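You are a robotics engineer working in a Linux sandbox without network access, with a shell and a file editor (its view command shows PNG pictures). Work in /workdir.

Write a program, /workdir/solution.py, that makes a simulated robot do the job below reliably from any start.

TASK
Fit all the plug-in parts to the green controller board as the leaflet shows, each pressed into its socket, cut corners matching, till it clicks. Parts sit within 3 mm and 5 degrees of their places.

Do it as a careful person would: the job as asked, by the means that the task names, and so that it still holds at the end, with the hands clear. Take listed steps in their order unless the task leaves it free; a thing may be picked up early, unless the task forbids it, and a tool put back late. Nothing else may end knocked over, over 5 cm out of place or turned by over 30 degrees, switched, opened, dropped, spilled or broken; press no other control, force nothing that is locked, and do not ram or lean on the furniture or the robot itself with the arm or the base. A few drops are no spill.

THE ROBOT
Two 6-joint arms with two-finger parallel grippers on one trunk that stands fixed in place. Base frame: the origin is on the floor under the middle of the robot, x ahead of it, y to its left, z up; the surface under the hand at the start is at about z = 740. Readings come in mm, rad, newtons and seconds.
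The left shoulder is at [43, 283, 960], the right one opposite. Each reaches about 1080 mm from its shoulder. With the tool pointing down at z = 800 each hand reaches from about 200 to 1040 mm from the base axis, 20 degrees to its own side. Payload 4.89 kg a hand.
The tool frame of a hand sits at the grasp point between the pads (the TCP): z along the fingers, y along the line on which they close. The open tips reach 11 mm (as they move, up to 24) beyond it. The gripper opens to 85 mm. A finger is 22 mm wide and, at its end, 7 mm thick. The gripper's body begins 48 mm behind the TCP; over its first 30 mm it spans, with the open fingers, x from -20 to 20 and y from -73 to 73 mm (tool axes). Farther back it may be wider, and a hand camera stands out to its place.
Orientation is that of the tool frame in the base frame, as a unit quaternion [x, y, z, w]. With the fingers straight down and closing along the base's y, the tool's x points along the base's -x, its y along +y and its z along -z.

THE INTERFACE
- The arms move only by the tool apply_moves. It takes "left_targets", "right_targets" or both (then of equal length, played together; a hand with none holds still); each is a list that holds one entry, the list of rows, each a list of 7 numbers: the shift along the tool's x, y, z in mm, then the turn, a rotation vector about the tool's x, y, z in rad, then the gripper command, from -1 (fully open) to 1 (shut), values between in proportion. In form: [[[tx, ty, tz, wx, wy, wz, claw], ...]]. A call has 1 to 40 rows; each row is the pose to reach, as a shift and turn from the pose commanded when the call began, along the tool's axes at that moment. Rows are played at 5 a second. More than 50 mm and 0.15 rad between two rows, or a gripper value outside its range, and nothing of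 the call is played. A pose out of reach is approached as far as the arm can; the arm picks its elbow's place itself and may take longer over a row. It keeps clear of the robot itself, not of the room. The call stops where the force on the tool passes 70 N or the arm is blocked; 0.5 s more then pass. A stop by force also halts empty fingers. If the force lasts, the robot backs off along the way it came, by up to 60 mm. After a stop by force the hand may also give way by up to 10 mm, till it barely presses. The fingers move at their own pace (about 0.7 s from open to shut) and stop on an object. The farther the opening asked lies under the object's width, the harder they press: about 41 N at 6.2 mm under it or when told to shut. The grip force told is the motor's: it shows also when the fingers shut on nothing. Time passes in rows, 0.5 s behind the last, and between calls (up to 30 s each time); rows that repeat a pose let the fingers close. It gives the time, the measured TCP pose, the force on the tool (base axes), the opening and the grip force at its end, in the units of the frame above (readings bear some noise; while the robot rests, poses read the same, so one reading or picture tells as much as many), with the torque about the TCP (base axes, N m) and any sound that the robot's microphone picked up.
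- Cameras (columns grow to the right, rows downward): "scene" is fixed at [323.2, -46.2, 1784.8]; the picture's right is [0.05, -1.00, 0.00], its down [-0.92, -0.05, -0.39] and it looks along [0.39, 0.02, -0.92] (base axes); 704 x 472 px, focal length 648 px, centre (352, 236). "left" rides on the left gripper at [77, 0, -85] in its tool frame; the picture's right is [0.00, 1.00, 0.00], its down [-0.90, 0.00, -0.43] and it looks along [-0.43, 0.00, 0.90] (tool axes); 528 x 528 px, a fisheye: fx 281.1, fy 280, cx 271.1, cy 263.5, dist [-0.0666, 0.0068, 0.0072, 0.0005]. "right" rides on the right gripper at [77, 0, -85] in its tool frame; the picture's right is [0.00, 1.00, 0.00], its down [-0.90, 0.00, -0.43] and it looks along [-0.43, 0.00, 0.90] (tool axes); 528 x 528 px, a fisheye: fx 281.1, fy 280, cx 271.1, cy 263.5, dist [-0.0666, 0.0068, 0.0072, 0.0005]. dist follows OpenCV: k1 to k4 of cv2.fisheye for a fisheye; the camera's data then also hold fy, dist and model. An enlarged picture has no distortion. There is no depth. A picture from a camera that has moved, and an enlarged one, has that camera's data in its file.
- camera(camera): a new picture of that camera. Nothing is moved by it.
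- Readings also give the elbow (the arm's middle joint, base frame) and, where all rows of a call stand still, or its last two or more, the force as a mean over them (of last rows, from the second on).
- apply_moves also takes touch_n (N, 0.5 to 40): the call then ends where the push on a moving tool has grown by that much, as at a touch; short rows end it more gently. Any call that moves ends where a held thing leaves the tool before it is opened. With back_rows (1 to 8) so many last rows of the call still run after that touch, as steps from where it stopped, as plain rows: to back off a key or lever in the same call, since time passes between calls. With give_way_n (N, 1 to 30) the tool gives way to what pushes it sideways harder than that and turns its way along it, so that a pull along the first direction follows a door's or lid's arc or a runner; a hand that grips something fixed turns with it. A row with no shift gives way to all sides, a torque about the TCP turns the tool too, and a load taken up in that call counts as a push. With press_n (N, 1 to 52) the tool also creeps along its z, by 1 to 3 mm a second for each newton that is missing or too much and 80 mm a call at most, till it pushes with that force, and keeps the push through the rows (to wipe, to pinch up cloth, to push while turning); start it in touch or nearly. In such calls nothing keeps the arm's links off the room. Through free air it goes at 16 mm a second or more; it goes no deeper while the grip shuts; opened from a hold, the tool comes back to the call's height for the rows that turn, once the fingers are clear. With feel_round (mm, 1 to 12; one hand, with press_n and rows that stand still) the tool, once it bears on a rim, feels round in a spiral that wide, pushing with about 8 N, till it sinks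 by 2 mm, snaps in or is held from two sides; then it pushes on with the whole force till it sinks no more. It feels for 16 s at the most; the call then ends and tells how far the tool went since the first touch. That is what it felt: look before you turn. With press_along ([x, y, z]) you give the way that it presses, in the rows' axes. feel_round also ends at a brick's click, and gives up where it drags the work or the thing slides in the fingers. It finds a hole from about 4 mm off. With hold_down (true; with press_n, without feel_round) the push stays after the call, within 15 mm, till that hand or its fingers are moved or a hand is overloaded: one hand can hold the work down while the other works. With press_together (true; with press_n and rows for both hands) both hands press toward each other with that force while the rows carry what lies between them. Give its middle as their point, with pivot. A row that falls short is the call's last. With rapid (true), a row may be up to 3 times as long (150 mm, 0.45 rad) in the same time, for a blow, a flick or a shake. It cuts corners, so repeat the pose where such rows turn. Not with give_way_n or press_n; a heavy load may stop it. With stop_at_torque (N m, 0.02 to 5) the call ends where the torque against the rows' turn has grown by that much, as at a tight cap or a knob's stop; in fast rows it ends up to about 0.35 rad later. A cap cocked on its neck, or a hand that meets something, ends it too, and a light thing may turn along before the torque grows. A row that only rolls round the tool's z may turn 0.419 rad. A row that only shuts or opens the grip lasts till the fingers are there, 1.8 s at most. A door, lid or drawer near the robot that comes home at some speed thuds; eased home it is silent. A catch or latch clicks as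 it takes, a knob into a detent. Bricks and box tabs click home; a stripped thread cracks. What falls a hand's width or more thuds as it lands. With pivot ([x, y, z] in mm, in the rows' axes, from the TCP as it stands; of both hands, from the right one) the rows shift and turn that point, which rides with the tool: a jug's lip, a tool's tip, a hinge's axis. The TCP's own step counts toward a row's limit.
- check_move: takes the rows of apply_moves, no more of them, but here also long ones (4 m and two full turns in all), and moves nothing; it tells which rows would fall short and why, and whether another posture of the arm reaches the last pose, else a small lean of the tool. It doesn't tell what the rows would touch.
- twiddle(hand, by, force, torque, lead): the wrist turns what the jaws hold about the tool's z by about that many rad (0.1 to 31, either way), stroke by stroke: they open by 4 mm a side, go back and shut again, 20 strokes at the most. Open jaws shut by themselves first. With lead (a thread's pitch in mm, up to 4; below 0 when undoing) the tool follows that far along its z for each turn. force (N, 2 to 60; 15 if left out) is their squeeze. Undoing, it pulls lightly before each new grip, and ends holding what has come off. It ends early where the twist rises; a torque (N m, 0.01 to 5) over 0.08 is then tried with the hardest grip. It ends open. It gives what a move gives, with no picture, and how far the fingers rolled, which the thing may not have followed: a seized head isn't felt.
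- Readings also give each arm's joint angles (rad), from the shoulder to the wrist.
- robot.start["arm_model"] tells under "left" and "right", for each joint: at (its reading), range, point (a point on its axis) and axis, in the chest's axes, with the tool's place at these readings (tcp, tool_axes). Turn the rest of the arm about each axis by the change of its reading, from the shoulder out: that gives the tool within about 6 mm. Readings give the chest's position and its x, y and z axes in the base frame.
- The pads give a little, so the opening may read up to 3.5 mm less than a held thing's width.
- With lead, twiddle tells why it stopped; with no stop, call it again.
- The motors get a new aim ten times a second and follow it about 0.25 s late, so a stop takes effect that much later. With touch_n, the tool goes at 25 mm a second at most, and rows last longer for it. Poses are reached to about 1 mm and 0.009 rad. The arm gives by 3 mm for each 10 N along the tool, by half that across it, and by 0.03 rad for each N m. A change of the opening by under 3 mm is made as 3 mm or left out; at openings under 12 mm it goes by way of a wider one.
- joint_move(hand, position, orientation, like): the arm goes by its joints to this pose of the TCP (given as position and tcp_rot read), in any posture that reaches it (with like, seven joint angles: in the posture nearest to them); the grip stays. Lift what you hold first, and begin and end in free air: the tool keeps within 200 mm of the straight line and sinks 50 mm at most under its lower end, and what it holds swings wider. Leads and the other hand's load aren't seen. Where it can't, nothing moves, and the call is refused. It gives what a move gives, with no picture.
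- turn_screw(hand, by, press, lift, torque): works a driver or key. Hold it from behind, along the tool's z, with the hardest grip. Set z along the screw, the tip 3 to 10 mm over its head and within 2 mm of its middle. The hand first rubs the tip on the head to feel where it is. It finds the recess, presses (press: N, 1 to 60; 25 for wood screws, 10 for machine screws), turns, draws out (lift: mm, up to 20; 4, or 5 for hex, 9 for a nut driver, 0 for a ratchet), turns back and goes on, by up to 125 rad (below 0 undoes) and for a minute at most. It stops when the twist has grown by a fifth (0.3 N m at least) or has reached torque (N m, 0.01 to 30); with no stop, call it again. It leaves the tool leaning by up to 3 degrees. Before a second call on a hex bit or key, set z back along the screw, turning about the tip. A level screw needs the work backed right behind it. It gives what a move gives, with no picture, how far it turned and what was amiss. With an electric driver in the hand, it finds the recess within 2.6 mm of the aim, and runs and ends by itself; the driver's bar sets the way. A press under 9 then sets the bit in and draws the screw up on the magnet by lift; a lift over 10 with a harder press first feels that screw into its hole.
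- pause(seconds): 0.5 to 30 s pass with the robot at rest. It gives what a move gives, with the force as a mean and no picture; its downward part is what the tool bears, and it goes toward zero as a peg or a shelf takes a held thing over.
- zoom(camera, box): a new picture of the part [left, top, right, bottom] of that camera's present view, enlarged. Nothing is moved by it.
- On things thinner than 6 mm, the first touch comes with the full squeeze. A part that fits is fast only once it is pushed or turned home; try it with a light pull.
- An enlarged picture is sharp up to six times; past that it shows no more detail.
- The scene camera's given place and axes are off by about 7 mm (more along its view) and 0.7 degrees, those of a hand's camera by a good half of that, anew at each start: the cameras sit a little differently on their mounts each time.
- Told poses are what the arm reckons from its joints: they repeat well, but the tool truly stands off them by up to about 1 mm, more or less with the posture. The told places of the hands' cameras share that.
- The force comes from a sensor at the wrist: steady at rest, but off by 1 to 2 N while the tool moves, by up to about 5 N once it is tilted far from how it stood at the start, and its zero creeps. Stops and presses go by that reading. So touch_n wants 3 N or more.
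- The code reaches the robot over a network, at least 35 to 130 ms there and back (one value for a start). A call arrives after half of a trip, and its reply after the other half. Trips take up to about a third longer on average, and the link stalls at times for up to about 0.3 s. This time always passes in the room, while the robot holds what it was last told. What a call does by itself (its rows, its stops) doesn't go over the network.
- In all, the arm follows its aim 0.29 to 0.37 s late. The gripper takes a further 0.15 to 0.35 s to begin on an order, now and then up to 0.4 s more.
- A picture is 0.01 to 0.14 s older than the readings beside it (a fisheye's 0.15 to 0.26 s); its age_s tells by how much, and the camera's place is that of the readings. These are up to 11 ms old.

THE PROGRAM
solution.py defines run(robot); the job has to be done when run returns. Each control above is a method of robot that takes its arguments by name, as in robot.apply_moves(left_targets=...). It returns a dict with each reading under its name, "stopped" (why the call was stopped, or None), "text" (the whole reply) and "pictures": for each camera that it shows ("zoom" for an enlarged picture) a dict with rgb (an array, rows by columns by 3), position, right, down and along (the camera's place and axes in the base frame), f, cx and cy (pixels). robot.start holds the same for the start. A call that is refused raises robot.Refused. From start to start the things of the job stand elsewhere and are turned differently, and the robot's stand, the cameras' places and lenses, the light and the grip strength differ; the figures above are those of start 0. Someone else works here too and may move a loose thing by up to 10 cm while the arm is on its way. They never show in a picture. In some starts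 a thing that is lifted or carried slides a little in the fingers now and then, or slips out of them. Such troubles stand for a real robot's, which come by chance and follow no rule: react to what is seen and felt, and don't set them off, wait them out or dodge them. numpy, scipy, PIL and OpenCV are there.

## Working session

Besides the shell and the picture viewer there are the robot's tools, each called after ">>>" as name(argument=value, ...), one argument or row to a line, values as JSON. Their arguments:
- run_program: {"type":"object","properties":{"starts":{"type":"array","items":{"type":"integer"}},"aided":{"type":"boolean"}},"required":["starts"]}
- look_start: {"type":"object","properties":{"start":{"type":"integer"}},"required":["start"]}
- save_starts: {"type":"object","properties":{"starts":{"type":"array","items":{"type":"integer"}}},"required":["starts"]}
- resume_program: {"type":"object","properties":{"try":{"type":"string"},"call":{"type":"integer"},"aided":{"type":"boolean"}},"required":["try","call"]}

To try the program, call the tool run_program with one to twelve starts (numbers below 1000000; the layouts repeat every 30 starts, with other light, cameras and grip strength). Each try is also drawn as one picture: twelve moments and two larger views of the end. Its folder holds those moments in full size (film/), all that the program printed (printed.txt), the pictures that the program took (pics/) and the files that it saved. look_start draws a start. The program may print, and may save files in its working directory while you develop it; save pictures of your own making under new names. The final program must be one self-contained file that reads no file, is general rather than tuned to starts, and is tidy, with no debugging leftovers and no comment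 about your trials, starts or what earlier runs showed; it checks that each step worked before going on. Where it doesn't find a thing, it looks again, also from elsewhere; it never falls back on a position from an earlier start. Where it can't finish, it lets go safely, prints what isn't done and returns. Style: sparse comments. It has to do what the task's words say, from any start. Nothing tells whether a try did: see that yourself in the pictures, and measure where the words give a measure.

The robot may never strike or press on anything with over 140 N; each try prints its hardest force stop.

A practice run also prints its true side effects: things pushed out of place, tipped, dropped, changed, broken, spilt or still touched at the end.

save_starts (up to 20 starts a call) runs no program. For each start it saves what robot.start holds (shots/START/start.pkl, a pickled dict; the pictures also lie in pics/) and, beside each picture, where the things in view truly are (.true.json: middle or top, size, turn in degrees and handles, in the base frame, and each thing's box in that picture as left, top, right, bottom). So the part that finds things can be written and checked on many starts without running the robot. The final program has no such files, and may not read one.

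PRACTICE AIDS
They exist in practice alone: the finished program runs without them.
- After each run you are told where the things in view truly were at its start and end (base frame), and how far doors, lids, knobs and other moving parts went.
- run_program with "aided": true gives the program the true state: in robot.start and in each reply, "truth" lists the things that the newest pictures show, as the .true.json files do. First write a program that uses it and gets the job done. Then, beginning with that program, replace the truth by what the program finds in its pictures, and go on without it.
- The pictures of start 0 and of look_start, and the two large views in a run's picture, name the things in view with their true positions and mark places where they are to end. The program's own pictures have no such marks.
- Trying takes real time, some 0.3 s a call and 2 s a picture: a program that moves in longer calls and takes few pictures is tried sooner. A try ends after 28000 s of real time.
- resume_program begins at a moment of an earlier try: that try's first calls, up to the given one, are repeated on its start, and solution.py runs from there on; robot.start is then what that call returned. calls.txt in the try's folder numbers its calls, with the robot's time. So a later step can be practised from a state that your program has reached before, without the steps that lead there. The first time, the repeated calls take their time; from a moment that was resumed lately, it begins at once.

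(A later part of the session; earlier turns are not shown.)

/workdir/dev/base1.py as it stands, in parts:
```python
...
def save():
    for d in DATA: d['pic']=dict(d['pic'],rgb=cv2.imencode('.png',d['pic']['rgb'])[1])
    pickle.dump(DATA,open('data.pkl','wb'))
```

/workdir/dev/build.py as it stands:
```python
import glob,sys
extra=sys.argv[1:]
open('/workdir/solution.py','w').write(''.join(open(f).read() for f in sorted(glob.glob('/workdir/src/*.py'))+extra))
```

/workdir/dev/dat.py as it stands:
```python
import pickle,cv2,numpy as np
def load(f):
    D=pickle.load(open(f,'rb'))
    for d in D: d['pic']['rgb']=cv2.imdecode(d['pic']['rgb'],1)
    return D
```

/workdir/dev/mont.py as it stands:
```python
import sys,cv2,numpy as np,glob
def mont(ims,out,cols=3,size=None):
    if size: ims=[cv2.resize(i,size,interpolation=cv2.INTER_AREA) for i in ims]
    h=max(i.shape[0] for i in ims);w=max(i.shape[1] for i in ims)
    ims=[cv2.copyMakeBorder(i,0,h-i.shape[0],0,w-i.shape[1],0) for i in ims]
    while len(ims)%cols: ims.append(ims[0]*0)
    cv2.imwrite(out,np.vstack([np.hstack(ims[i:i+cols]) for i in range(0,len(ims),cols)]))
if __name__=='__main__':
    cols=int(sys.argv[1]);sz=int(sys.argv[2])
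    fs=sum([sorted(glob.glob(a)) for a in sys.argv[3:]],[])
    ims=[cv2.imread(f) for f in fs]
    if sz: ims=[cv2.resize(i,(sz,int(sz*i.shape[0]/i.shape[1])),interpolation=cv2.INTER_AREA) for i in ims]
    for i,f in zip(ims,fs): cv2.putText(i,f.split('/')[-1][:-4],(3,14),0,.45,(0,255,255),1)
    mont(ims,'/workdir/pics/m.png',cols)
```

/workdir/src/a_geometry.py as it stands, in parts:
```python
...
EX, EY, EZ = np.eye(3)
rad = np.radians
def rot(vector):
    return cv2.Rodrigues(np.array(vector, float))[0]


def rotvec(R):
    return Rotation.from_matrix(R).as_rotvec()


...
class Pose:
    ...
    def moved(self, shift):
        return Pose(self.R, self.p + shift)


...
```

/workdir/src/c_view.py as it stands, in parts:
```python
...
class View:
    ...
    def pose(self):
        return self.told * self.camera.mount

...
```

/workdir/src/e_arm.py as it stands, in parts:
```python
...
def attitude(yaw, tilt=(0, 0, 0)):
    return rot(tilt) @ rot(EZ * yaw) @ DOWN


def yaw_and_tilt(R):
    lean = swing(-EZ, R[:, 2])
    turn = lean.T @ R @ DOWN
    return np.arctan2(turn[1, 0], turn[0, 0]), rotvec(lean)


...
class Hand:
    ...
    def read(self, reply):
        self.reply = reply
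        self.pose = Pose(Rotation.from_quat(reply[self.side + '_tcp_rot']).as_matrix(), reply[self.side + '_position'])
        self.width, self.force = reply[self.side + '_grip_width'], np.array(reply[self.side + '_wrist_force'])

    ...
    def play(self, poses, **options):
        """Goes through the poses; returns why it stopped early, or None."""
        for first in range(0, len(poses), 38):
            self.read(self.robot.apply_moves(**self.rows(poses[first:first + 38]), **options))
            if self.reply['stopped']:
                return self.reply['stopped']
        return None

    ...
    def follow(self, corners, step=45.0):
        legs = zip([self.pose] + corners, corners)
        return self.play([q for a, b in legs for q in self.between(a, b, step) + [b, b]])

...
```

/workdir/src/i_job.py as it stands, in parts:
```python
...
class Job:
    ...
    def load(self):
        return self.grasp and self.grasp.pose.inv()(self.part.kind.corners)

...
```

```bash
cd /workdir; cat src/h_plan.py
```

```text
PARK = {'left': Pose(DOWN, (330, 470, 1090)), 'right': Pose(DOWN, (300, -330, 1090))}
STEEPEST = rad(58)
LINK_RADII = np.array([62, 66, 74, 62, 58, 58, 62, 80])
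BALL = unit(np.array([(x, y, z) for x in (-1, 0, 1) for y in (-1, 0, 1) for z in (-1, 0, 1) if x or y or z], float))


def surface(vertices, step):
    points = []
    for a, b, c in vertices[ConvexHull(vertices).simplices]:
        n = int(max(np.linalg.norm(a - b), np.linalg.norm(b - c), np.linalg.norm(c - a)) / step) + 1
        points += [a + ((b - a) * i + (c - a) * j) / n for i in range(n + 1) for j in range(n + 1 - i)]
    points = np.array(points)
    return np.vstack([vertices, points[np.unique((points / step).round(), axis=0, return_index=True)[1]]])


@cache
def gripper_points(opening):
    """Points on the gripper at a whole-numbered opening, and the room that each needs below it."""
    points = np.vstack([surface(solid, 4 if solid[:, 2].max() > 0 else 11) for solid in gripper(opening)]).astype('f')
    return points, np.where(points[:, 2] > tip_reach(opening) - 39, 1.2, 6).astype('f')


@cache
def chords(kind, axis):
    """Points across one of a part's axes, and where the part begins and ends along that axis at each."""
    along = np.eye(3)[axis]
    points = plane_grid(Pose(swing(EZ, along), np.zeros(3)), 21, 21, 0.75).reshape(-1, 3)
    begin, end = np.full(len(points), np.inf), np.full(len(points), -np.inf)
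    for planes in kind.hulls:
        rate = np.where(np.abs(planes[:, axis]) < 1e-4, 1e-9, planes[:, axis])
        t = -(points @ planes[:, :3].T + planes[:, 3]) / rate
        enter, leave = t[:, rate < 0].max(1), t[:, rate > 0].min(1)
        begin = np.where(enter < leave, np.minimum(begin, enter), begin)
        end = np.where(enter < leave, np.maximum(end, leave), end)
    hit = begin < end
    return points[hit], begin[hit], end[hit]


class Grasp:
    """The tool's pose in a part's frame, the width that the fingers close on, and how firm that hold is."""

    def __init__(self, R, tip, width, span, firmness):
        self.pose = Pose(R, tip - R[:, 2] * tip_reach(width))
        self.width, self.span, self.firmness = width, span, firmness

    def shifted(self, pose):
        grasp = copy(self)
        grasp.pose = pose
        return grasp


@cache
def grasps(kind, axis, turn, side):
    """The holds that close along an axis and come from turn degrees round it; side puts the camera left or right."""
    points, begin, end = chords(kind, axis)
    closing = np.eye(3)[axis]
    approach = rot(closing * rad(turn)) @ (EY if axis == 2 else -EZ)
    across = np.cross(closing, approach)
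    R = np.c_[across * side, closing * side, approach]
    found = []
    for shift in np.arange(-12, 13, 2.0):
        for depth in np.arange(-9, 15, 0.75):
            inset = np.minimum(11 - np.abs(points @ across - shift), depth - points @ approach)
            sure, maybe = inset > 0.8, inset > -1.2
            if sure.sum() < 30:
                continue
            low, high = begin[sure].min(), end[sure].max()
            if high - low < end[maybe].max() - begin[maybe].min() - 0.3:
                continue
            small, large = sorted((points[sure & (begin < low + 0.2)], points[sure & (end > high - 0.2)]), key=len)
            if len(large) < 10 or np.linalg.norm(small.mean(0) - large.mean(0)) > 3.5:
                continue
            narrow, wide = np.sqrt(12 * np.linalg.eigvalsh(np.cov(large.T))[1:].clip(0))
            firmness = min(wide, 14) + min(narrow, 8) + min(sure.sum() / 70, 5) - np.abs(shift) / 6 - 5 * (len(small) < 25)
            tip = across * shift + approach * depth + closing * (low + high) / 2
            if wide > 4.5:
                found.append(Grasp(R, tip, high - low, 2 * np.abs(kind.corners[:, axis] - tip[axis]).max(), firmness))
    return sorted(found, key=lambda g: -g.firmness)


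def fitting_grasp(kind, side):
    """From above, across the part's depth, just clear of the socket or of the part's own little board."""
    width = np.ptp(kind.solids[-1][1][:, 1])
    return Grasp(np.c_[-EX * side, EY * side, -EZ], EZ * max(kind.shoulder + 2.5, kind.foot[2] + 11), width, width + 1, 20)


def way_out(pose):
    """As nearly upward as the tool can go without a finger meeting what is between them."""
    return unit(EZ - pose.R[:, 1] * pose.R[2, 1])


def leaning(R):
    return angle(R[:, 2], -EZ)


class Room:
    """Answers where a hand has room, with one of the parts, if any, taken out of the map."""

    def __init__(self, scene, without=None):
        self.scene, self.height = scene, scene.heights(without)
        self.roomy = np.maximum(widen(self.height, 8) + 8, np.float32(scene.table + 38))
        self.passable = np.maximum(widen(self.height, 4) + 4, np.float32(scene.table + 30))

    def admits(self, pose, opening, height=None, load=None):
        points, room = gripper_points(round(opening))
        if load is not None:
            points, room = np.vstack([points, load]), np.r_[room, np.zeros(len(load))]
        height = self.height if height is None else height
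        for some in slice(None, None, 16), slice(None):
            placed = pose(points[some])
            if (placed[:, 2] - room[some] < height[cells(placed)]).any():
                return False
        return True

    def sees(self, eye, point):
        ray = point + np.outer(np.arange(20, 150, 4), unit(eye - point))
        return bool((ray[:, 2] > self.height[cells(ray)]).all())

    def arm_clear(self, hand, poses):
        fine, roll, links = hand.posture(poses)
        points = links[:, :, None] + LINK_RADII[:, None, None] * BALL
        parked = PARK[hand.other.side]
        others = np.vstack([hand.other.posture([parked])[2][0], parked(np.outer([0, -100], EZ))])
        ours = np.vstack([links.reshape(-1, 3), *(q(np.outer([0, -100], EZ)) for q in poses)])
        return bool(fine.all() and (np.abs(np.diff(roll)) < 1).all() and (points[..., 2] > self.height[cells(points)]).all()
                    and np.linalg.norm(ours[:, None] - others, axis=2).min() > 175)

    def hover(self, pose, opening, load=None, least=30):
        """The lowest pose above a pose from which the hand may travel, or None."""
        for rise in range(least, 200, 10):
            above = pose.moved(way_out(pose) * min(rise, 25) + EZ * max(rise - 25, 0))
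            if self.admits(above, opening, self.roomy, load):
                return above
        return None

    def route(self, hand, start, goal, opening, load=None):
        """Corners of a free way between two poses, or None."""
        if not self.arm_clear(hand, [goal]):
            return None
        for pull in 0, 0.5, 1:
            for rise in 0, 40, 100, 180, 280:
                top = max(start.p[2], goal.p[2]) if pull or rise else 0
                top = min(top + rise, max(top, 1090))
                a, b = (q.moved(EZ * max(top - q.p[2], 0)) for q in (start, goal))
                middle = (a.p + b.p) / 2
                middle[:2] += pull * (np.array([500, 0.4 * hand.base[1]]) - middle[:2])
                corners = [a, Pose(a.R, middle), Pose(b.R, middle), b, goal] if pull else [a, b, goal]
                corners = [q for p, q in zip([start] + corners, corners) if np.abs(p.p - q.p).max() + np.abs(p.R - q.R).max() > 1e-6]
                poses = [q for p, n in zip([start] + corners, corners) for q in hand.between(p, n, 16)]
                if not poses or (self.arm_clear(hand, poses) and all(self.admits(q, opening, self.passable, load) for q in poses)
                                 and (start is not hand.pose or hand.can(poses))):
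                    return corners
        return None

    def vantage(self, hand, point, direction, distance):
        """A route to a pose from which the hand's camera sees a point from a direction, or None."""
        yaw = yaw_and_tilt(hand.pose.R)[0]
        for farther in 1, 1.35, 1.9:
            for turn in rad([0, 45, -45, 90, -90, 135, -135, 180]):
                R = attitude(yaw + turn)
                sight = R @ unit(EZ - 0.06 * EX)
                R = rot(unit(np.cross(sight, -direction)) * max(angle(sight, -direction) - rad(20), 0)) @ R
                goal = Pose(R, point + direction * distance * farther - R @ LENS)
                if leaning(R) < STEEPEST and self.admits(goal, hand.opening, self.roomy) and self.sees(goal(LENS), point):
                    corners = self.route(hand, hand.pose, goal, hand.opening)
                    if corners is not None:
                        return corners
        return None

    def spots(self, near):
        """Free places on the table to stand a part on, those nearest to a point first."""
        scene = self.scene
        free = (self.height[::4, ::4] < scene.table + 1) & (widen(scene.tall, 110)[::4, ::4] == 0)
        free[:(scene.front + 50) // 4] = False
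        room = ndimage.distance_transform_edt(free) * 4
        places = ground_grid(scene.table, 4).astype(float)
        cost = np.linalg.norm(places - near, axis=2) + 5 * (55 - room).clip(0)
        cost[(room < 28) | (np.abs(places[..., 1] - scene.board.p[1]) > 380)] = np.inf
        while np.isfinite(cost.min()):
            spot = places.reshape(-1, 3)[cost.argmin()]
            cost[np.linalg.norm(places - spot, axis=2) < 40] = np.inf
            yield spot

    def landing(self, hand, start, kind, grasp, up, skip=0):
        """Where a held part can be put down with its direction up on top: (the part's pose, the route), or None."""
        homeward = unit(np.array([-0.6, np.sign(hand.base[1]), 0]))
        raised = sorted(rotations([up], 24), key=lambda R: -np.trace(start.R.T @ R @ grasp.pose.R) - 4 * homeward @ R[:, 2])
        load = grasp.pose.inv()(kind.corners)
        near = self.scene.board.p + [-150, np.clip(start.p[1] - self.scene.board.p[1], -90, 90), 0]
        for spot in islice(self.spots(near), skip, skip + 8):
            for R in raised:
                rest = Pose(R, spot - EZ * (kind.corners @ R[2]).min())
                tool = rest * grasp.pose
                if self.arm_clear(hand, [tool]) and self.admits(tool.moved(EZ * 1.2), grasp.span + 10):
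                    above = self.hover(tool, grasp.span + 10, load, 20)
                    corners = above and self.route(hand, start, above, grasp.width, load)
                    if corners is not None:
                        return rest, corners
        return None

    def way_to(self, hand, plan):
        """The route to the pose from which a hand carries out a plan, or None if any of it has no room."""
        tool, kind = plan.tool, plan.part.kind
        steps = [tool.moved(way_out(tool) * k) for k in (0, 8, 16)]
        if not (self.arm_clear(hand, [tool]) and all(self.admits(q, plan.opening) for q in steps)):
            return None
        above = self.hover(tool, plan.opening, plan.grasp.pose.inv()(kind.corners))
        if above is None or (plan.up is not None and not self.landing(hand, above, kind, plan.grasp, plan.up)):
            return None
        return self.route(hand, hand.pose, above, plan.opening)


class Plan:
    """How a part is taken; up is the part's direction that is to end on top, or None if it goes to its socket."""

    def __init__(self, part, grasp, opening, up=None, tilt=np.eye(3)):
        self.part, self.grasp, self.opening, self.up, self.tilt = part, grasp, opening, up, tilt

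    @property
    def tool(self):
        return Pose(self.tilt @ self.part.pose.R, self.part.pose.p) * self.grasp.pose


def clears_table(kind, grasp, up):
    points, room = gripper_points(round(grasp.span + 10))
    return (points @ (up @ grasp.pose.R) - room).min() + grasp.pose.p @ up > (kind.corners @ up).min() + 0.3


def holds(room, part, ups, levelled):
    """Plans, the best first, for taking a part so that it can be put down with one of the ups on top."""
    kind, found = part.kind, []
    for axis in range(3):
        closing = part.pose.R[:, axis]
        slope = abs(closing[2])
        if slope > 0.65 or (levelled and slope < 0.1):
            continue
        tilt = swing(closing, unit(closing * [1, 1, 1 - levelled]))
        for turn, side in ((turn, side) for turn in range(0, 360, 5 if len(ups) == 1 else 10) for side in (1, -1)):
            approach = rot(np.eye(3)[axis] * rad(turn)) @ (EY if axis == 2 else -EZ)
            lean = angle(tilt @ part.pose.R @ approach, -EZ)
            up = min(ups, key=lambda u: angle(approach, -u) + 3 * abs(u[axis]))
            if lean > STEEPEST or angle(approach, -up) > STEEPEST or abs(up[axis]) > 0.25:
                continue
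            plans = (Plan(part, grasp, grasp.span + gap + 20 * levelled * slope, up, tilt)
                     for grasp in grasps(kind, axis, turn, side) if clears_table(kind, grasp, up) for gap in (10, 5))
            for plan in plans:
                if room.admits(plan.tool, plan.opening) and room.admits(plan.tool, plan.grasp.width + 3):
                    tight = plan.opening < plan.grasp.span + 6
                    found.append((plan.grasp.firmness - 3 * tight - 8 * max(lean, angle(approach, -up)), plan))
                    break
    return [plan for _, plan in sorted(found, key=lambda f: -f[0])]


def choices(room, part, skip):
    """Groups of plans for a part: fit it, stand it up, move it into the open, or squeeze it level to move it."""
    if part.upright and skip % 4 < 3:
        fitting = [fitting_grasp(part.kind, side) for side in (1, -1)]
        yield [Plan(part, grasp, grasp.span + gap) for gap in (11, 5) for grasp in fitting[::1 - skip % 2 * 2]]
    if part.upright or skip % 3 < 2:
        yield holds(room, part, [EZ], False)
    yield holds(room, part, part.kind.rests[:4], False)
    yield holds(room, part, part.kind.rests[:4], True)
```

```bash
cd /workdir; cat src/i_job.py
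```

```text
SWEEP_ROWS = (510, 470), (610, 650), (720, 830)
SWEEP_COLUMNS = {'left': ((80, 80), (250, 260), (400, 440)), 'right': ((-80, -80), (-210, -260), (-330, -440))}
BENCH_MIDDLE = np.array([600.0, 0.0, 740.0])
SEATED = 6.3


class Mishap(Exception):
    """A step didn't work out."""


class Job:
    def __init__(self, robot):
        self.hands = left, right = Hand(robot, 'left'), Hand(robot, 'right')
        left.other, right.other = right, left
        self.hand = self.scene = None
        self.part = self.grasp = self.lost_at = None
        self.setbacks = 0

    @property
    def fitted(self):
        return {part.socket[0]: part for part in self.scene.parts if part.socket} if self.scene else {}

    @property
    def load(self):
        return self.grasp and self.grasp.pose.inv()(self.part.kind.corners)

    def room(self):
        return Room(self.scene, self.part)

    # Moving

    def move(self, corners, step=45.0):
        if corners is None:
            raise Mishap('no free way for the arm')
        stopped = self.hand.follow(corners, step)
        if stopped or (corners and np.linalg.norm(self.hand.pose.p - corners[-1].p) > 5):
            raise Mishap(stopped or 'the arm fell short')

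    def reach(self, goal):
        self.move(self.room().route(self.hand, self.hand.pose, goal, self.hand.width, self.load))

    def rise(self):
        hand = self.hand
        above = self.room().hover(hand.pose, hand.width, self.load, 0) or hand.pose.moved(EZ * 100)
        height = above.p[2] - hand.pose.p[2]
        if height > 0:
            self.move([hand.pose.moved(way_out(hand.pose) * min(height, 25)), above][:1 + (height > 26)], 12)

    def park(self):
        hand, goal = self.hand, PARK[self.hand.side]
        corners = self.room().route(hand, hand.pose, goal, hand.width) if self.scene else [goal]
        self.move([hand.pose.moved(EZ * max(goal.p[2] - hand.pose.p[2], 0)), goal] if corners is None else corners)

    def use(self, hand):
        if self.hand not in (None, hand):
            self.park()
        self.hand = hand

    def look(self, point, direction, distance, radius):
        """A view of a point from about that direction, in a list that is empty if the hand can't get there."""
        room = self.room()
        for steeper in 0, 0.5, 2:
            corners = room.vantage(self.hand, point, unit(direction + EZ * steeper), distance)
            if corners is not None:
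                self.move(corners)
                return [self.hand.view(point, radius)]
        return []

    # Getting to know the bench

    def sweep(self, hand):
        """Views of a hand's half of the bench from a safe height, and one view of the bench's middle."""
        self.use(hand)
        self.park()
        close, wide, middle = [], [], None
        for row, (x, look_x) in enumerate(SWEEP_ROWS):
            for y, look_y in SWEEP_COLUMNS[hand.side][::1 if row == 1 else -1]:
                self.move([Pose(DOWN, (x, y, 1080))])
                target = np.array([look_x, look_y, BENCH_MIDDLE[2]])
                close.append(hand.view(target, 190))
                if row == 1 and abs(y) < 100:
                    middle = hand.view(BENCH_MIDDLE, 300)
                elif row != 1 and abs(y) > 300:
                    wide.append(hand.view(target + [-30, np.sign(y) * 120, 0], 330))
        hand.camera.cast = colour_cast(close)
        return close, wide, middle

    def table_height(self):
        hand, scene = self.hand, self.scene
        spot = next(self.room().spots(scene.board.p - EX * 150))
        goal = Pose(DOWN, spot + EZ * tip_reach(20))
        hand.opening = 20
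        self.reach(goal.moved(EZ * 60))
        hand.feel([goal.moved(EZ * 8), goal.moved(EZ * 3)], 14)
        height = hand.pose.p[2] - tip_reach(hand.width)
        self.rise()
        return height

    def calibrate(self, hand):
        """Learns how the hand's camera sits and where the board is for this hand; returns the views taken."""
        self.use(hand)
        board, views = self.scene.board, []
        board = board.moved(EZ * (self.table_height() + RIM_HEIGHT - board.p[2]))
        hand.opening = OPEN
        for angles in ((0, 10), (80, -12), (-80, 25), (0, -15)), ((40, 20), (-40, -10), (0, 0)):
            for yaw, lean in rad(angles):
                R = rot(EZ * yaw) @ rot(-EY * lean) @ DOWN
                goal = Pose(R, board.p - R @ (LENS + rot(-EY * rad(10)) @ EZ * 290))
                corners = self.room().route(hand, hand.pose, goal, OPEN)
                if corners is not None:
                    self.move(corners)
                    views.append(hand.view(board.p, 150))
            if len(views) > 2:
                hand.board, good = calibrate(hand.camera, views, board, 0.15)
                if good:
                    return views
        raise Mishap("the board's sockets can't be made out")

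    def survey(self):
        """Maps the bench, the board and the parts, keeping only what is known to be fitted."""
        fitted = self.fitted
        sweeps = {hand: self.sweep(hand) for hand in sorted(self.hands, key=lambda h: h is not self.hand)}
        close, wide = ([view for sweep in sweeps.values() for view in sweep[k]] for k in (0, 1))
        middles = [sweep[2] for sweep in sweeps.values()]
        if all(hand.board for hand in self.hands):
            for hand, (_, _, middle) in sweeps.items():
                rough = match_board(middle, hand.board, 120, rad(np.arange(-45, 46, 1.5)), 2.0, fitted)[1]
                hand.board = track_board(middle, rough, fitted, turn_slack=0.03)[0]
        else:
            around = level(BENCH_MIDDLE + EZ * RIM_HEIGHT)
            found = [match_board(view, around, 200, rad(np.arange(0, 360, 3)), 2.0) for view in middles]
            self.scene = Scene(close + wide + middles, max(found, key=lambda f: f[0])[1])
            for hand in list(sweeps)[::-1]:
                close += self.calibrate(hand)
        left, right = (hand.board for hand in self.hands)
        self.scene = Scene(close[:18] + wide + middles, Pose(left.R, (left.p + right.p) / 2))
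        for part in fitted.values():
            part.pose = seat(self.scene.board, part.socket)
            self.scene.parts.append(part)
        self.scene.find_parts(close, on_board=self.setbacks > 0)

    def forget(self, part, place):
        self.scene.parts.remove(part)
        self.part, self.grasp, self.lost_at = None, None, place

    def search_round(self):
        place, self.lost_at = np.r_[self.lost_at[:2], self.scene.table + 10], None
        views = [view for side in ((-0.25, 0.3, 1), (0.1, 0, 1), (-0.25, -0.3, 1)) for view in self.look(place, np.array(side), 300, 170)]
        self.scene.find_parts(views, on_board=True)

    def examine(self, part):
        """Takes a close look at a part from two sides, to know its pose and the side of its cut corners."""
        top = part.pose.R[:, 2] * [1, 1, 0]
        if np.linalg.norm(top) > 0.5:
            side, slant = unit(np.cross(EZ, top)), EZ - 0.3 * unit(top)
        else:
            side, slant = part.pose.R[:, 0] * 1.5, EZ
        views = [view for k in (0.5, -0.5) for view in self.look(part.pose.p, slant + k * side, 170, 55)]
        if len(views) < 2:
            views += self.look(part.pose.p, EZ - 0.5 * EX, 200, 55)
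        sightings = sightings_of(views, part.pose.p)
        fit = sightings and best_fit(part.kind, sightings, self.scene.floors(part.pose.p), True)
        if not fit or fit.quality < 0.6 or self.scene.buried(fit):
            self.scene.false_finds.append((part.kind, part.pose.p))
            self.forget(part, part.pose.p)
            raise Mishap(f'the {part.kind.name} is not where it was seen')
        part.pose, part.examined = key_side(fit, sightings, part.pose), True

    # Handling a part

    def plan(self, part):
        """The hand, the plan and the route for the next thing to do with a part."""
        room = self.room()
        hands = sorted(self.hands, key=lambda h: abs(h.base[1] - part.pose.p[1]) - 300 * (h is self.hand))
        for plans in choices(room, part, self.setbacks):
            first = 0 if not plans or plans[0].up is None else self.setbacks * (len(plans) // 7 + 1) % len(plans)
            for hand in hands:
                for plan in plans[first:] + plans[:first]:
                    corners = room.way_to(hand, plan)
                    if corners is not None:
                        return hand, plan, corners
        raise Mishap(f'no room to take the {part.kind.name}')

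    def last_look(self, plan):
        """Makes sure from just above that the part is still there, and aims at it."""
        hand, part = self.hand, plan.part
        if self.room().sees(hand.pose(LENS), part.pose.p):
            sightings = [Sighting(hand.view(part.pose.p, 45), part.pose.p)]
            fit = Fit(part.kind, part.pose, sightings, (2, 2, 0.15, 0.01, 0.01, 0.06))
            if fit.edge_share < 0.4 - 0.05 * self.setbacks or np.linalg.norm(fit.pose.p - part.pose.p) > 4:
                raise Mishap(f'the {part.kind.name} is not as expected')
            part.pose = fit.pose

    def take(self, plan, corners):
        hand, part = self.hand, plan.part
        hand.grip(plan.opening)
        self.move(corners)
        self.last_look(plan)
        tool = plan.tool
        entry = tool.moved(way_out(tool) * 22)
        self.move([Pose(tool.R, [*entry.p[:2], hand.pose.p[2]])])
        touched, short = hand.feel([entry, tool], 0)
        if touched and short > 2.5:
            raise Mishap('the fingers met something')
        if touched:
            hand.play([hand.pose.moved(way_out(tool) * 1.5)] * 2)
        part.examined = False
        hand.grip(0)
        if not -3.6 < hand.width - plan.grasp.width < 2:
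            hand.grip(plan.opening)
            raise Mishap(f"the fingers didn't close on the {part.kind.name} as meant")
        held = hand.pose.inv() * Pose(plan.tilt @ part.pose.R, part.pose.p)
        expected = plan.grasp.pose.inv()
        held = Pose(expected.R, [held.p[0], expected.p[1], held.p[2]])
        self.grasp, self.gripped = plan.grasp.shifted(held.inv()), hand.width
        self.rise()

    def holding(self):
        return self.hand.width > 4

    def check_hold(self, view=None):
        """Finds how the part sits between the fingers; tells whether it has shifted."""
        hand, before = self.hand, self.grasp.pose.inv()
        if not self.holding():
            raise Mishap(f'the {self.part.kind.name} has slipped out')
        fit = fit_in_hand(self.part.kind, hand.pose, before, view or hand.view(hand.pose(before.p), 45))
        held = hand.pose.inv() * fit.pose
        self.grasp = self.grasp.shifted(held.inv())
        return np.linalg.norm(held.p - before.p) > 1.5 or np.linalg.norm(rotvec(held.R @ before.R.T)) > rad(4)

    def release(self, gap):
        self.hand.grip(self.grasp.span + gap)
        self.part.pose, self.grasp = self.hand.pose * self.grasp.pose.inv(), None
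        self.rise()

    def put_down(self, up):
        """Puts the held part on a free place of the table, if it can with its direction up on top."""
        hand, part, room = self.hand, self.part, self.room()
        rest = None
        for _ in range(4):
            if not self.check_hold() and rest:
                break
            on_top = self.grasp.pose.R @ hand.pose.R[2]
            ups = [up, *sorted(part.kind.rests, key=lambda u: -u @ on_top)[:3], on_top]
            landings = (room.landing(hand, hand.pose, part.kind, self.grasp, u, self.setbacks) for u in ups)
            rest, corners = next(filter(None, landings), (None, None))
            self.move(corners)
        tool = rest * self.grasp.pose
        self.move([Pose(tool.R, [*tool.p[:2], hand.pose.p[2]])])
        touched, short = hand.feel([tool], 4, 3.5)
        if short > 5:
            self.rise()
            raise Mishap('the place for the part is not free')
        self.release(10)
        part.pose, part.examined = rest, touched and abs(short) < 2.5

    # Fitting a part

    def line_up(self, socket):
        """Brings the held part over its socket and returns the tool's pose with the part's foot at the rim."""
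        hand, part, room = self.hand, self.part, self.room()

        def at_rim():
            return seat(hand.board, socket).moved(EZ * SEATED) * self.grasp.pose

        self.reach(room.hover(at_rim(), self.grasp.width, self.load))
        view = hand.view(seat(hand.board, socket).p, 70)
        self.check_hold(view)
        poses = [(other.kind, other.pose) for other in self.fitted.values()] + [(part.kind, hand.pose * self.grasp.pose.inv())]
        board, share = track_board(view, hand.board, self.fitted, [planes_of(pose(kind.corners)) for kind, pose in poses])
        if share > 0.5:
            hand.board = board
        elif self.board_doubts == 0:
            self.board_doubts = 1
            raise Mishap('the board is not as expected')
        tool = at_rim()
        if leaning(tool.R) > rad(12) or not room.admits(tool.moved(-EZ * (SEATED - 1.5)), self.grasp.width + 5):
            raise Mishap(f'the {part.kind.name} has shifted in the fingers')
        self.move([Pose(tool.R, [*tool.p[:2], hand.pose.p[2]])])
        return tool

    def enter(self, tool, spread):
        """Lowers the plug into its socket, feeling for the hole if need be; returns (it is in, it has clicked)."""
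        hand = self.hand
        _, short = hand.feel([tool], SEATED)
        clicked = 'snap' in str(hand.reply.get('heard'))
        if -3.2 < short < 4 and not clicked:
            clicked = hand.press(12, -EZ, 2, feel_round=spread)
        return clicked or hand.pose.p[2] < tool.p[2] - 3.2, clicked

    def press_on_top(self, socket):
        hand, kind = self.hand, self.part.kind
        hand.grip(0)
        top = seat(hand.board, socket)(np.array([-3.5 * (kind.name == 'timer'), 0, kind.solids[-1][1][:, 2].max()]))
        tool = Pose(attitude(yaw_and_tilt(hand.pose.R)[0]), top + EZ * tip_reach(0))
        self.move([tool.moved(EZ * 20)])
        touched, short = hand.feel([tool], 3)
        clicked = touched and short < 4 and any(hand.press(force, -EZ, 10) for force in (30, 42, 52))
        self.rise()
        return clicked

    def fit(self, socket):
        hand, part = self.hand, self.part
        for attempt in range(4):
            if attempt == 2 and part.kind.keyed:
                self.grasp = self.grasp.shifted(HALF_TURN * self.grasp.pose)
            inside, clicked = self.enter(self.line_up(socket), 3 + attempt % 2 * 2)
            if inside:
                break
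            self.rise()
        else:
            raise Mishap(f"the {part.kind.name} doesn't go in")
        clicked = clicked or any(hand.press(force, -EZ) for force in (18, 28, 38, 48))
        self.release(7)
        part.pose = seat(hand.board, socket)
        if not self.seated(part):
            raise Mishap(f"the {part.kind.name} doesn't sit in its socket")
        if not clicked and not self.press_on_top(socket):
            print(f'{socket[0]}: pressed with all the force, but no click was heard')
        part.socket = socket

    def seated(self, part):
        sightings = [Sighting(self.hand.view(part.pose.p, 45), part.pose.p)]
        fit = Fit(part.kind, part.pose, sightings, (1, 1, 1, 0.03, 0.03, 0.03))
        return fit.edge_share > 0.3 and np.linalg.norm(fit.pose.p - part.pose.p) < 3

    # The job

    def advance(self, socket):
        """Does the next thing that brings a part into a socket."""
        kind = KINDS[socket[1]]
        self.part = None
        if self.lost_at is not None:
            self.search_round()
        loose = [part for part in self.scene.parts if part.kind is kind and not part.socket]
        if not loose or self.board_doubts == 1:
            self.board_doubts *= 2
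            self.survey()
            if not any(part.kind is kind and not part.socket for part in self.scene.parts):
                raise Mishap(f'no {kind.name} in sight')
            return
        loose.sort(key=lambda part: np.linalg.norm(part.pose.p - self.scene.board.p + EX * 150) - 300 * part.upright)
        part = self.part = loose[self.setbacks // 5 % len(loose)]
        if not part.examined:
            self.use(min(self.hands, key=lambda h: abs(h.base[1] - part.pose.p[1]) - 200 * (h is self.hand)))
            self.examine(part)
        hand, plan, corners = self.plan(part)
        self.use(hand)
        self.take(plan, corners)
        if plan.up is None:
            self.fit(socket)
        else:
            self.put_down(plan.up)

    def recover(self):
        """Gets the hand empty and up into free air."""
        hand, part = self.hand, self.part
        if part:
            part.examined = False
        if self.grasp:
            hand.play([hand.pose] * 2)
            if not self.holding():
                self.forget(part, hand.pose.p)
        try:
            self.rise()
            if self.grasp:
                self.put_down(EZ)
        except Mishap as mishap:
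            print('while recovering:', mishap)
            if self.grasp:
                self.let_go()

    def let_go(self):
        hand = self.hand
        if self.holding():
            hand.feel([hand.pose.moved(EZ * (self.scene.table - hand.pose(self.load)[:, 2].min()))], 3)
            hand.grip(hand.width + 12)
        self.forget(self.part, hand.pose.p)
        hand.follow([hand.pose.moved(EZ * 60)], 12)

    def fill(self, socket):
        self.setbacks = self.board_doubts = 0
        for _ in range(24):
            try:
                self.advance(socket)
            except Mishap as mishap:
                print(f'{socket[0]}: {mishap}')
                self.setbacks += 1
                self.recover()
            if socket[0] in self.fitted or self.setbacks > 11:
                return

    def run(self):
        for hand in self.hands:
            self.hand = hand
            self.park()
        self.survey()
        for socket in PLAN:
            self.fill(socket)
        self.part = None
        self.park()


def seat(board, socket):
    """The pose of a part that is fitted to a socket."""
    _, name, x, y = socket
    return board * level(np.array([x, y, -SEATED]) - KINDS[name].foot)


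def run(robot):
    job = Job(robot)
    try:
        job.run()
    except Mishap as mishap:
        print('Giving up:', mishap)
    missing = [label for label, _, _, _ in PLAN if label not in job.fitted]
    print('Not done: ' + ', '.join(missing) if missing else 'All parts are fitted.')
```

```bash
cd /workdir; cat dev/x_debug.py dev/x_exp.py dev/lib.py
```

```text
# ---- development tracing
import pickle,time,traceback
np.set_printoptions(precision=1,suppress=True,linewidth=200)
class Tap:
    def __init__(s,r): s.r=r;s.start=r.start;s.t=0;s.n=0;s.Refused=r.Refused;s.truth={};s.pics=0
    def __getattr__(s,n):
        def f(**kw):
            r=getattr(s.r,n)(**kw);s.n+=1
            s.t=r.get('time',s.t)
            if n=='zoom': s.pics=getattr(s,'pics',0)+1
            if r.get('truth'): s.truth=r['truth']
            if r.get('heard') or (r.get('stopped') and 'as much as was asked' not in r['stopped'] and 'sank' not in r['stopped']): log('   !',r.get('heard'),str(r.get('stopped'))[:150],{k:v for k,v in kw.items() if 'targets' not in k and k!='press_along'})
            if n=='check_move' and 'every row is in reach' not in r['text']: log('   check:',r['text'][:160].replace('\n',' '))
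            return r
        return f
LOG=open('log.txt','w')
def log(*a):
    print('%6.1f #%d p%d'%(TAP.t,TAP.n,getattr(TAP,'pics',0)),*a,file=LOG,flush=True)
def vs_truth(kind,pose):
    T=[t for t in TAP.truth if all(w in t['name'] for w in kind.name.split())]
    if not T: return ''
    t=min(T,key=lambda t:np.linalg.norm(pose.p-t['centre']))
    return 'err %s tilt %s/%.0f'%(pose.p-t['centre'],t.get('tilt'),np.degrees(angle(pose.R[:,2],EZ)))
def wrap(o,name,after=None,before=None):
    g=isinstance(o,dict);f=o[name] if g else getattr(o,name)
    def w(*a,**k):
        t=time.process_time()
        if before: before(*a)
        r=f(*a,**k)
        if after: after(r,time.process_time()-t,*a)
        return r
    o.__setitem__(name,w) if g else setattr(o,name,w)
LAST={}
def keepfit(r,t,s,*a): LAST['fit']=s
wrap(Fit,'__init__',keepfit)
def q(f): return 'e%.2f c%.2f'%(f.edge_share,f.colour_share)
wrap(globals(),'best_fit',lambda r,t,*a:LAST.update(best=r))
wrap(globals(),'calibrate',lambda r,t,c,V,*a:log('calib',len(V),r[0].p,r[1],c.mount.p,np.degrees(rotvec(c.mount.R))))
wrap(globals(),'track_board',lambda r,t,v,b,*a:log('  track',r[0].p-b.p,'%.2f deg share %.2f'%(np.degrees(rotvec(r[0].R@b.R.T)[2]),r[1])))
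wrap(globals(),'fit_in_hand',lambda r,t,k,tool,held,v:log('  hold',q(r),(tool.inv()*r.pose).p-held.p,np.degrees(rotvec((tool.inv()*r.pose).R@held.R.T)),vs_truth(k,r.pose),'cpu %.1f'%t))
wrap(globals(),'key_side',lambda r,t,f,S,e:log('examine',f.kind.name,r.p,'up',r.R[2],q(f),len(S),'moved',r.p-e.p,'flip' if (r.R*e.R).sum()<1 else '',vs_truth(f.kind,r)))
wrap(Job,'table_height',lambda r,t,s:log('table',s.hand.side,'%.2f'%r))
wrap(Job,'survey',lambda r,t,s:log('survey cpu %.0f'%t,len(s.scene.parts),'lack',[k.name for k in KINDS.values() if s.scene.lacking(k)]))
wrap(Job,'search_round',lambda r,t,s:log('search cpu %.0f'%t,'lack',[k.name for k in KINDS.values() if s.scene.lacking(k)]))
wrap(Job,'plan',lambda r,t,s,p:log('plan',r[0].side,'fit' if r[1].up is None else 'stand' if r[1].up[2]>.9 else 'shift',p.pose.p,'w%.1f f%.0f gap%.0f lean%.0f'%(r[1].grasp.width,r[1].grasp.firmness,r[1].opening-r[1].grasp.span,np.degrees(leaning(r[1].tool.R))),'dn' if r[1].tool.R[2,0]<0 else 'up','cpu %.1f'%t))
wrap(Job,'last_look',lambda r,t,s,p:log('  last',*((q(LAST['fit']),p.part.pose.p-LAST['p'],vs_truth(p.part.kind,p.part.pose)) if LAST['fit'] else ('hidden',))),lambda s,p:LAST.update(p=p.part.pose.p,fit=None))
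wrap(Job,'seated',lambda r,t,s,p:log('  seated',r,q(LAST['fit']),LAST['fit'].pose.p-p.pose.p,vs_truth(p.kind,p.pose)))
wrap(Job,'take',lambda r,t,s,p,c:log('  took w%.1f'%s.gripped))
wrap(Job,'enter',lambda r,t,s,tool,sp:log('  enter',r,s.hand.pose.p-tool.p))
wrap(Job,'fill',None,lambda s,k:log('=====',k[0]))
wrap(Job,'recover',None,lambda s:log('RECOVER',str(sys.exc_info()[1]),*[n+' '+q(LAST[n]) for n in('fit','best') if LAST.get(n)]))
wrap(Hand,'feel',lambda r,t,s,*a:log('  feel',r[0],'%.1f'%r[1],s.force))
wrap(Hand,'press',lambda r,t,s,f,*a:log('  press',f,r,s.pose.p-LAST['pp'],s.force),lambda s,*a:LAST.update(pp=s.pose.p))
import sys
_run=run
def run(robot):
    global TAP
    TAP=Tap(robot)
    try: _run(TAP)
    except Exception: traceback.print_exc(file=LOG);traceback.print_exc(limit=-2);LOG.flush()
    log('end cpu %.0f'%time.process_time())

import pickle
np.set_printoptions(precision=1,suppress=True,linewidth=200)
def hand_of(robot,side,n):
    class F: start=pickle.load(open('/workdir/shots/%d/start.pkl'%n,'rb'))
    h=Hand(F,side);h.robot=robot;h.read(robot.start);return h
def run(robot):
    h=hand_of(robot,'right',0);h.opening=0
    T=Pose(attitude(yaw_and_tilt(h.pose.R)[0]),h.pose.p*[1,1,0]+EZ*(767.6+11+24))
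    print('hover',h.pose.p,np.degrees(yaw_and_tilt(h.pose.R)[0]))
    def st(): return '%s %.1f'%(h.pose.p-T.p,np.degrees(rotvec(h.pose.R@T.R.T)[2]))
    def at(dx,dy,a,z=0): return Pose(rot(EZ*rad(a))@T.R,T.p+[dx,dy,z])
    def ease():
        for _ in range(3):
            if np.linalg.norm(h.force)<4: break
            h.play([h.pose.moved(h.force*[.13,.13,.26])]*2)
    L=35.4;X=np.array([0,-1.,0]);Y=np.array([1.,0,0])
    def trial(dx,dy,a,tilt,mode):
        N=at(dx,dy,a);edge=N.p-EZ*35+X*L/2
        def about(P,e,t): R=rot(Y*rad(t));return Pose(R@P.R,e+R@(P.p-e))
        G=about(N,edge,tilt).moved(-X*2.5);el=G.inv()(edge-X*2.5)
        def st(): return '%s'%(h.pose(el)-(T.p-EZ*35+X*L/2))
        h.follow([G.moved(EZ*8)],10);h.feel([G],4);out=[st()];t=h.reply['time']
        if mode=='feel': h.play([h.pose]*2,press_n=8,feel_round=2.5)
        else:
            P=h.pose;h.play([P.moved(Y*k) for k in (.5,1,1.5,1,.5,0,-.5,-1,-1.5,-1,-.5,0,0)],press_n=4,press_along=list(-EZ@P.R))
        out.append(st()+' F%s'%h.force.round().astype(int))
        P=h.pose
        if mode=='feel':
            r=h.play([P.moved(X*k) for k in np.arange(.6,5.5,.6)],touch_n=4);out.append(st()+(' wall' if r else ' none'))
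            P=h.pose;h.play([about(P,P(el),-tilt*k/6) for k in (1,2,3,4,5,6,6,6,6)],press_n=8,press_along=list(-EZ@P.R))
        else:
            h.play([P.moved(X*k) for k in np.arange(.7,4.3,.7)]+[about(P,P(el),-tilt*k/6).moved(X*(4.2-1.7*k/6)) for k in (1,2,3,4,5,6,6,6,6)],press_n=5,press_along=list(-EZ@P.R))
        out.append(st()+' F%s'%h.force.round().astype(int)+(' SNAP' if h.reply.get('heard') else ''))
        print(mode,dx,dy,a,tilt,' | '.join(out),'%.0fs'%(h.reply['time']-t),flush=True)
        ease();h.follow([Pose(h.pose.R,[*h.pose.p[:2],T.p[2]+8])],3)
    for mode in ('feel','sweep'):
        for o in ((0,0,0),(.8,0,0),(-.8,-.8,.8),(0,.8,-.8),(-.8,0,0)): trial(*o,5,mode)
import glob,pickle,sys,time
sys.path.insert(0,'/workdir/dev')
for f in sorted(glob.glob('/workdir/src/*.py')): exec(compile(open(f).read(),f,'exec'))
from mont import mont
from dat import load
np.set_printoptions(precision=2,suppress=True,linewidth=170)
class Fake:
    def __init__(s,start): s.start=start
def views_of(D,H):
    for d in D:
        d['v']=View(d['pic'],H[d['side']].camera,[planes_of(Pose(d['R'],d['p'])(s)) for s in fingers(d.get('w',85))])
def dataset(f):
    D=load(f);st=D[0].get('start') or pickle.load(open('/workdir/shots/%s/start.pkl'%f.split('start')[-1].split('/')[0],'rb'))
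    H={s:Hand(Fake(st),s) for s in('left','right')};views_of(D,H);return D,H
def tpose(t): return Pose(rot([0,0,rad(t['yaw'])])@rot([rad(t['tilt']),0,0]),t['centre'])
def tkind(t):
    return [k for k in KINDS if all(w in t['name'] for w in k.split())][0]
def ready(f):
    D,H=dataset(f'/workdir/runs/{f}/data.pkl')
    for s,h in H.items():
        V=[d['v'] for d in D if d['tag']=='board' and d['side']==s]
        sc,b=match_board(V[0],level([620,0,767.5],-np.pi/2),200,[0],2.0)
        h.board,ok=calibrate(h.camera,V,b,.3)
        if not ok: print('cal bad',f,s)
        c=np.vstack([chroma(v.log[::6,::6]).reshape(-1,3) for v in [d['v'] for d in D if d['tag']=='survey' and d['side']==s]])
        k=(c[:,1]-c[:,0]>.3)&(c[:,1]>0);h.camera.cast=np.median(c[k,:2],0)-[-.30,.19]
    T=D[0].get('all') or D[0]['start']['truth']
    return D,H,T
def perr(k,F,T):
    a=[np.degrees(np.linalg.norm(rotvec(F.R.T@T.R@S))) for S in (np.eye(3),HALF_TURN.R)]
    return np.linalg.norm(F.p-T.p).round(1),round(min(a),1),'FLIP' if a[1]<a[0] and k.keyed else ''
def overlay(v,k,F,half=None,size=240):
    im=np.clip(np.exp(v.log)-20,0,255).astype('uint8')[:,:,::-1].copy();u=v.project(F.p);h=half or 32/v.pixel_size(F.p);s=size/2/h
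    M=np.array([[s,0,size/2-s*u[0]],[0,s,size/2-s*u[1]]]);im=cv2.warpAffine(im,M,(size,size),flags=cv2.INTER_CUBIC)
    if k is not None:
        for q in (v.project(edges_in(v,k,F)[0])*s+M[:,2]).round().astype(int):
            if 0<=q.min() and q.max()<size: im[q[1],q[0]]=(255,0,255)
    return im
import os,hashlib
_h=hashlib.md5(open('/workdir/src/b_models.py','rb').read()).hexdigest()[:6];_f=f'/tmp/sights_{_h}.pkl'
if not os.path.exists(_f): pickle.dump({n:sights(k) for n,k in KINDS.items()},open(_f,'wb'))
_S=pickle.load(open(_f,'rb'));sights=lambda k:_S[k.name]
def scene_of(n):
    P,d,b=pickle.load(open(f'/tmp/scene_start{n}.pkl','rb'));S=Scene.__new__(Scene);S.__dict__.update(d);S.board=Pose(*b);S.parts=[Part(KINDS[k],Pose(R,p)) for k,R,p in P]
    st=pickle.load(open(f'/workdir/shots/{n}/start.pkl','rb'));H=[Hand(Fake(st),s) for s in('left','right')];H[0].other,H[1].other=H[1],H[0]
    return S,H
import json
def run_view(folder,i,mount=None):
    F=[f for f in sorted(glob.glob(f'/workdir/runs/{folder}/pics/*zoom.png'),key=lambda f:int(f.split('/')[-1].split('_')[0]))]
    j=json.load(open(F[i-1][:-4]+'.json'));j['rgb']=cv2.imread(F[i-1])[:,:,::-1]
    class C: pass
    C.mount=mount or Pose(np.eye(3),np.zeros(3));C.cast=np.zeros(2)
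    return j,C
```

```bash
cd /workdir; cat > dev/x_exp.py <<'EOF'

import pickle
np.set_printoptions(precision=2,suppress=True,linewidth=200)
def hand_of(robot,side,n):
    class F: start=pickle.load(open('/workdir/shots/%d/start.pkl'%n,'rb'))
    h=Hand(F,side);h.robot=robot;h.read(robot.start);return h
def run(robot):
    h=hand_of(robot,'right',0);h.opening=0
    T=Pose(attitude(yaw_and_tilt(h.pose.R)[0]),h.pose.p*[1,1,0]+EZ*(767.6+11+24))
    def at(dx,dy,a,z=0): return Pose(rot(EZ*rad(a))@T.R,T.p+[dx,dy,z])
    rng=np.random.default_rng(0);D=[]
    O=[(x,0.3,0) for x in np.arange(-3,3.1,.5)]+[(.3,y,0) for y in np.arange(-3,3.1,.5)]+[(.3,.3,a) for a in np.arange(-5,5.1,1)]
    O+=[tuple(rng.uniform(-1,1,3)*[1.2,1.5,2]+[.3,.3,0]) for _ in range(50)]
    h.follow([at(0,0,0,3)],10)
    for o in O:
        G=at(*o)
        h.play([Pose(h.pose.R,[*h.pose.p[:2],T.p[2]+2.5])]+[G.moved(EZ*2.5)]*2)
        f0=h.force
        r=h.play([G.moved(EZ*z) for z in np.arange(2,-4.6,-.4)],touch_n=3)
        foot=h.pose(EZ*35)-T(EZ*35)
        D.append([*o,*foot,*np.degrees(rotvec(h.pose.R@T.R.T)),*(h.force-f0),*h.reply['right_moment'],r is not None])
    np.save('touch.npy',np.array(D))
    h.follow([at(0,0,0,10)],10)
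EOF
python3 dev/build.py dev/x_exp.py; grep -c . runs/014_start0/log.txt; sed -n 1,45p runs/014_start0/log.txt | cut -c1-170
```

```text
3091
  59.2 #50 p24   feel True -2.9 [-0.2 -0.2  0.5]
  61.9 #51 p24 table left 740.06
  77.0 #63 p28 calib 4 [662.2   9.2 767.6] True [ 1.6 -3.2 -2.8] [-0.2 -0.1 -0. ]
  90.9 #68 p28   feel True -2.8 [ 0.5 -0.1  0.3]
  93.5 #69 p28 table right 740.14
 108.6 #81 p32 calib 4 [662.6  10.3 767.6] True [-0.2  4.3  3.3] [-0.3 -0.1  0.2]
 108.6 #81 p32 survey cpu 61 18 lack []
 108.6 #81 p32 ===== BZ1
 150.2 #89 p34 examine buzzer [799.9 189.2 753. ] up [-0. -0.  1.] e0.78 c0.41 2 moved [0.1 0.4 0. ]  err [-0.1 -0.8  0. ] tilt 0/1
 150.2 #90 p34 plan left fit [799.9 189.2 753. ] w23.0 f20 gap11 lean1 up cpu 0.1
 156.2 #93 p35   last e0.75 c0.34 [ 0.2  0.1 -0. ] err [ 0.1 -0.7 -0. ] tilt 0/1
 161.1 #95 p35   feel False 0.5 [ 0.4 -0.3  0.5]
 165.5 #97 p35   took w22.8
 169.2 #100 p36   hold e0.79 c0.28 [-0.7  0.3  0. ] [0.  0.5 0.5] err [ 0.4 -1.  -0.8] tilt 0/1 cpu 0.5
 169.2 #100 p36   track [0.1 0.  0. ] 0.00 deg share 1.00
 174.5 #102 p36   feel True -1.5 [0.  0.1 0.7]
 177.5 #103 p36    ! snap stopped in row 2 (left hand): it sank and bears again, or is held from two sides; the commanded pose is now the measured one {'press_n': 12, 'fe
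 177.5 #103 p36   press 12 True [ 0.2 -0.5 -5.1] [-0.1  0.2  1.4]
 177.5 #103 p36   enter (True, True) [ 0.2 -0.1 -6.6]
 180.5 #106 p37   seated True e0.77 c0.17 [-0.2 -0.3 -0.1] err [ 0.3 -0.8  0.1] tilt 0/0
 180.5 #106 p37 ===== TIMER
 191.5 #114 p39 examine timer [ 713.5 -333.6  751.9] up [ 0.   1.  -0.3] e0.74 c0.66 2 moved [-0.  -0.5 -0.4]  err [ 0.5 -0.6 -0.1] tilt 106/106
 191.5 #115 p39 plan right shift [ 713.5 -333.6  751.9] w39.8 f27 gap10 lean6 up cpu 2.7
 200.6 #118 p40   last e0.81 c0.72 [-0.5 -0.2  0. ] err [-0.  -0.7 -0.1] tilt 106/106
 205.5 #120 p40   feel False 0.2 [-0.3 -0.3  0.3]
 210.6 #122 p40   took w40.0
 210.6 #123 p41   hold e0.70 c0.53 [ 0.2 -0.3 -0.1] [0.3 0.3 0. ] err [ 0.3 -0.4  0.5] tilt 106/106 cpu 0.4
 214.2 #126 p42   hold e0.69 c0.74 [-0.5 -0.1  0.4] [ 0.2 -0.1  0.2] err [-0.   0.1 -0.6] tilt 90/90 cpu 0.4
 219.5 #128 p42   feel True -0.1 [-0.3 -0.4  1.1]
 223.8 #131 p42 plan right stand [512.  -24.  747.4] w39.8 f25 gap10 lean45 up cpu 0.6
 228.3 #134 p43   last e0.67 c0.76 [0.5 0.3 0. ] err [0.5 0.3 0.4] tilt 90/90
 233.3 #136 p43   feel False 0.4 [ 0.  -1.1  0. ]
 238.3 #138 p43   took w40.0
 238.3 #139 p44   hold e0.64 c0.73 [-2.  -0.1  3.4] [ 0.1  9.4 -0.2] err [ 0.5  1.8 -4. ] tilt 90/100 cpu 0.4
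 240.9 #142 p45   hold e0.70 c0.74 [ 0.2  0.1 -0.3] [ 0.1 -1.   0.2] err [ 0.6  0.2 -3.9] tilt 80/89 cpu 0.3
 246.6 #144 p45   feel True -2.2 [-0.7 -1.2 -0.1]
 250.8 #147 p45 plan right stand [512.  -24.  747.4] w39.8 f25 gap10 lean45 up cpu 0.2
 253.8 #150 p46   last e0.69 c0.74 [-0.8 -1.   0. ] err [0.2 0.  0.5] tilt 90/90
 258.8 #152 p46   feel False 0.6 [-0.5 -0.9 -0.4]
 263.3 #154 p46   took w40.0
 263.3 #155 p47   hold e0.64 c0.73 [-0.5 -0.5  1.5] [-0.7  3.6 -0.6] err [ 0.1  0.7 -1.3] tilt 90/94 cpu 0.4
 269.1 #158 p48   hold e0.68 c0.54 [-1.9  0.1  3.5] [0.  4.1 0.3] err [-0.8 -5.  -1.2] tilt 5/4 cpu 0.3
 274.7 #161 p49   hold e0.70 c0.74 [ 1.2 -0.  -1.7] [ 0.6  0.2 -0.4] err [ 0.5  0.5 -2.7] tilt 82/90 cpu 0.3
 276.7 #164 p50   hold e0.66 c0.73 [-0.1  0.4 -0.3] [ 0.4 -0.3  0.4] err [ 0.6  0.  -3.3] tilt 81/90 cpu 0.3
 282.4 #166 p50   feel True -1.6 [ 0.2 -1.   0.9]
```

>>> resume_program(
  try="014_start0",
  call=299,
)

```text
start 0: the program ran to its end; ended at 840 s after 176 calls; force stops 0; side effects: ctl timer is still touched; picture: runs/018_start0/film.png
truly, at the start (base frame, mm): grey timer module middle [713.0, -333.0, 752.0], turned 10.0 degrees; blue relay board middle [724.0, -433.0, 749.0], turned 115.0 degrees; blue relay board middle [485.0, 153.0, 749.0], turned -9.0 degrees; blue relay board middle [802.0, 235.0, 749.0], turned -24.0 degrees; black buzzer board middle [800.0, 190.0, 753.0], turned -1.0 degrees; orange fuse carrier middle [793.0, 129.0, 746.0], turned -155.0 degrees; red fuse carrier middle [503.0, -91.0, 746.0], turned -6.0 degrees; red lamp board middle [632.0, 385.0, 748.0], turned 22.0 degrees; yellow lamp board middle [929.0, -189.0, 748.0], turned 28.0 degrees; green lamp board middle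 [828.0, 417.0, 748.0], turned 129.0 degrees; green lamp board middle [803.0, 50.0, 748.0], turned 10.0 degrees; red lamp board middle [575.0, -199.0, 748.0], turned 86.0 degrees; yellow lamp board middle [664.0, 266.0, 755.0], turned 155.0 degrees; white coding block middle [682.0, -266.0, 753.0], turned -79.0 degrees; orange terminal block middle [532.0, 323.0, 747.0], turned -109.0 degrees; grey terminal block middle [499.0, -225.0, 747.0], turned -69.0 degrees
truly, at the end (base frame, mm): grey timer module middle [710.0, 99.0, 794.0], turned -90.0 degrees; blue relay board middle [724.0, -433.0, 749.0], turned 115.0 degrees; blue relay board middle [485.0, 153.0, 749.0], turned -9.0 degrees; blue relay board middle [802.0, 235.0, 749.0], turned -24.0 degrees; black buzzer board middle [710.0, -86.0, 774.0], turned -90.0 degrees; orange fuse carrier middle [793.0, 129.0, 746.0], turned -155.0 degrees; red fuse carrier middle [503.0, -91.0, 746.0], turned -6.0 degrees; red lamp board middle [632.0, 385.0, 748.0], turned 22.0 degrees; yellow lamp board middle [929.0, -189.0, 748.0], turned 28.0 degrees; green lamp board middle [828.0, 417.0, 748.0], turned 129.0 degrees; green lamp board middle [803.0, 50.0, 748.0], turned 10.0 degrees; red lamp board middle [575.0, -199.0, 748.0], turned 86.0 degrees; yellow lamp board middle [664.0, 266.0, 755.0], turned 155.0 degrees; white coding block middle [682.0, -266.0, 753.0], turned -79.0 degrees; orange terminal block middle [532.0, 323.0, 747.0], turned -109.0 degrees; grey terminal block middle [499.0, -225.0, 747.0], turned -69.0 degrees
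```

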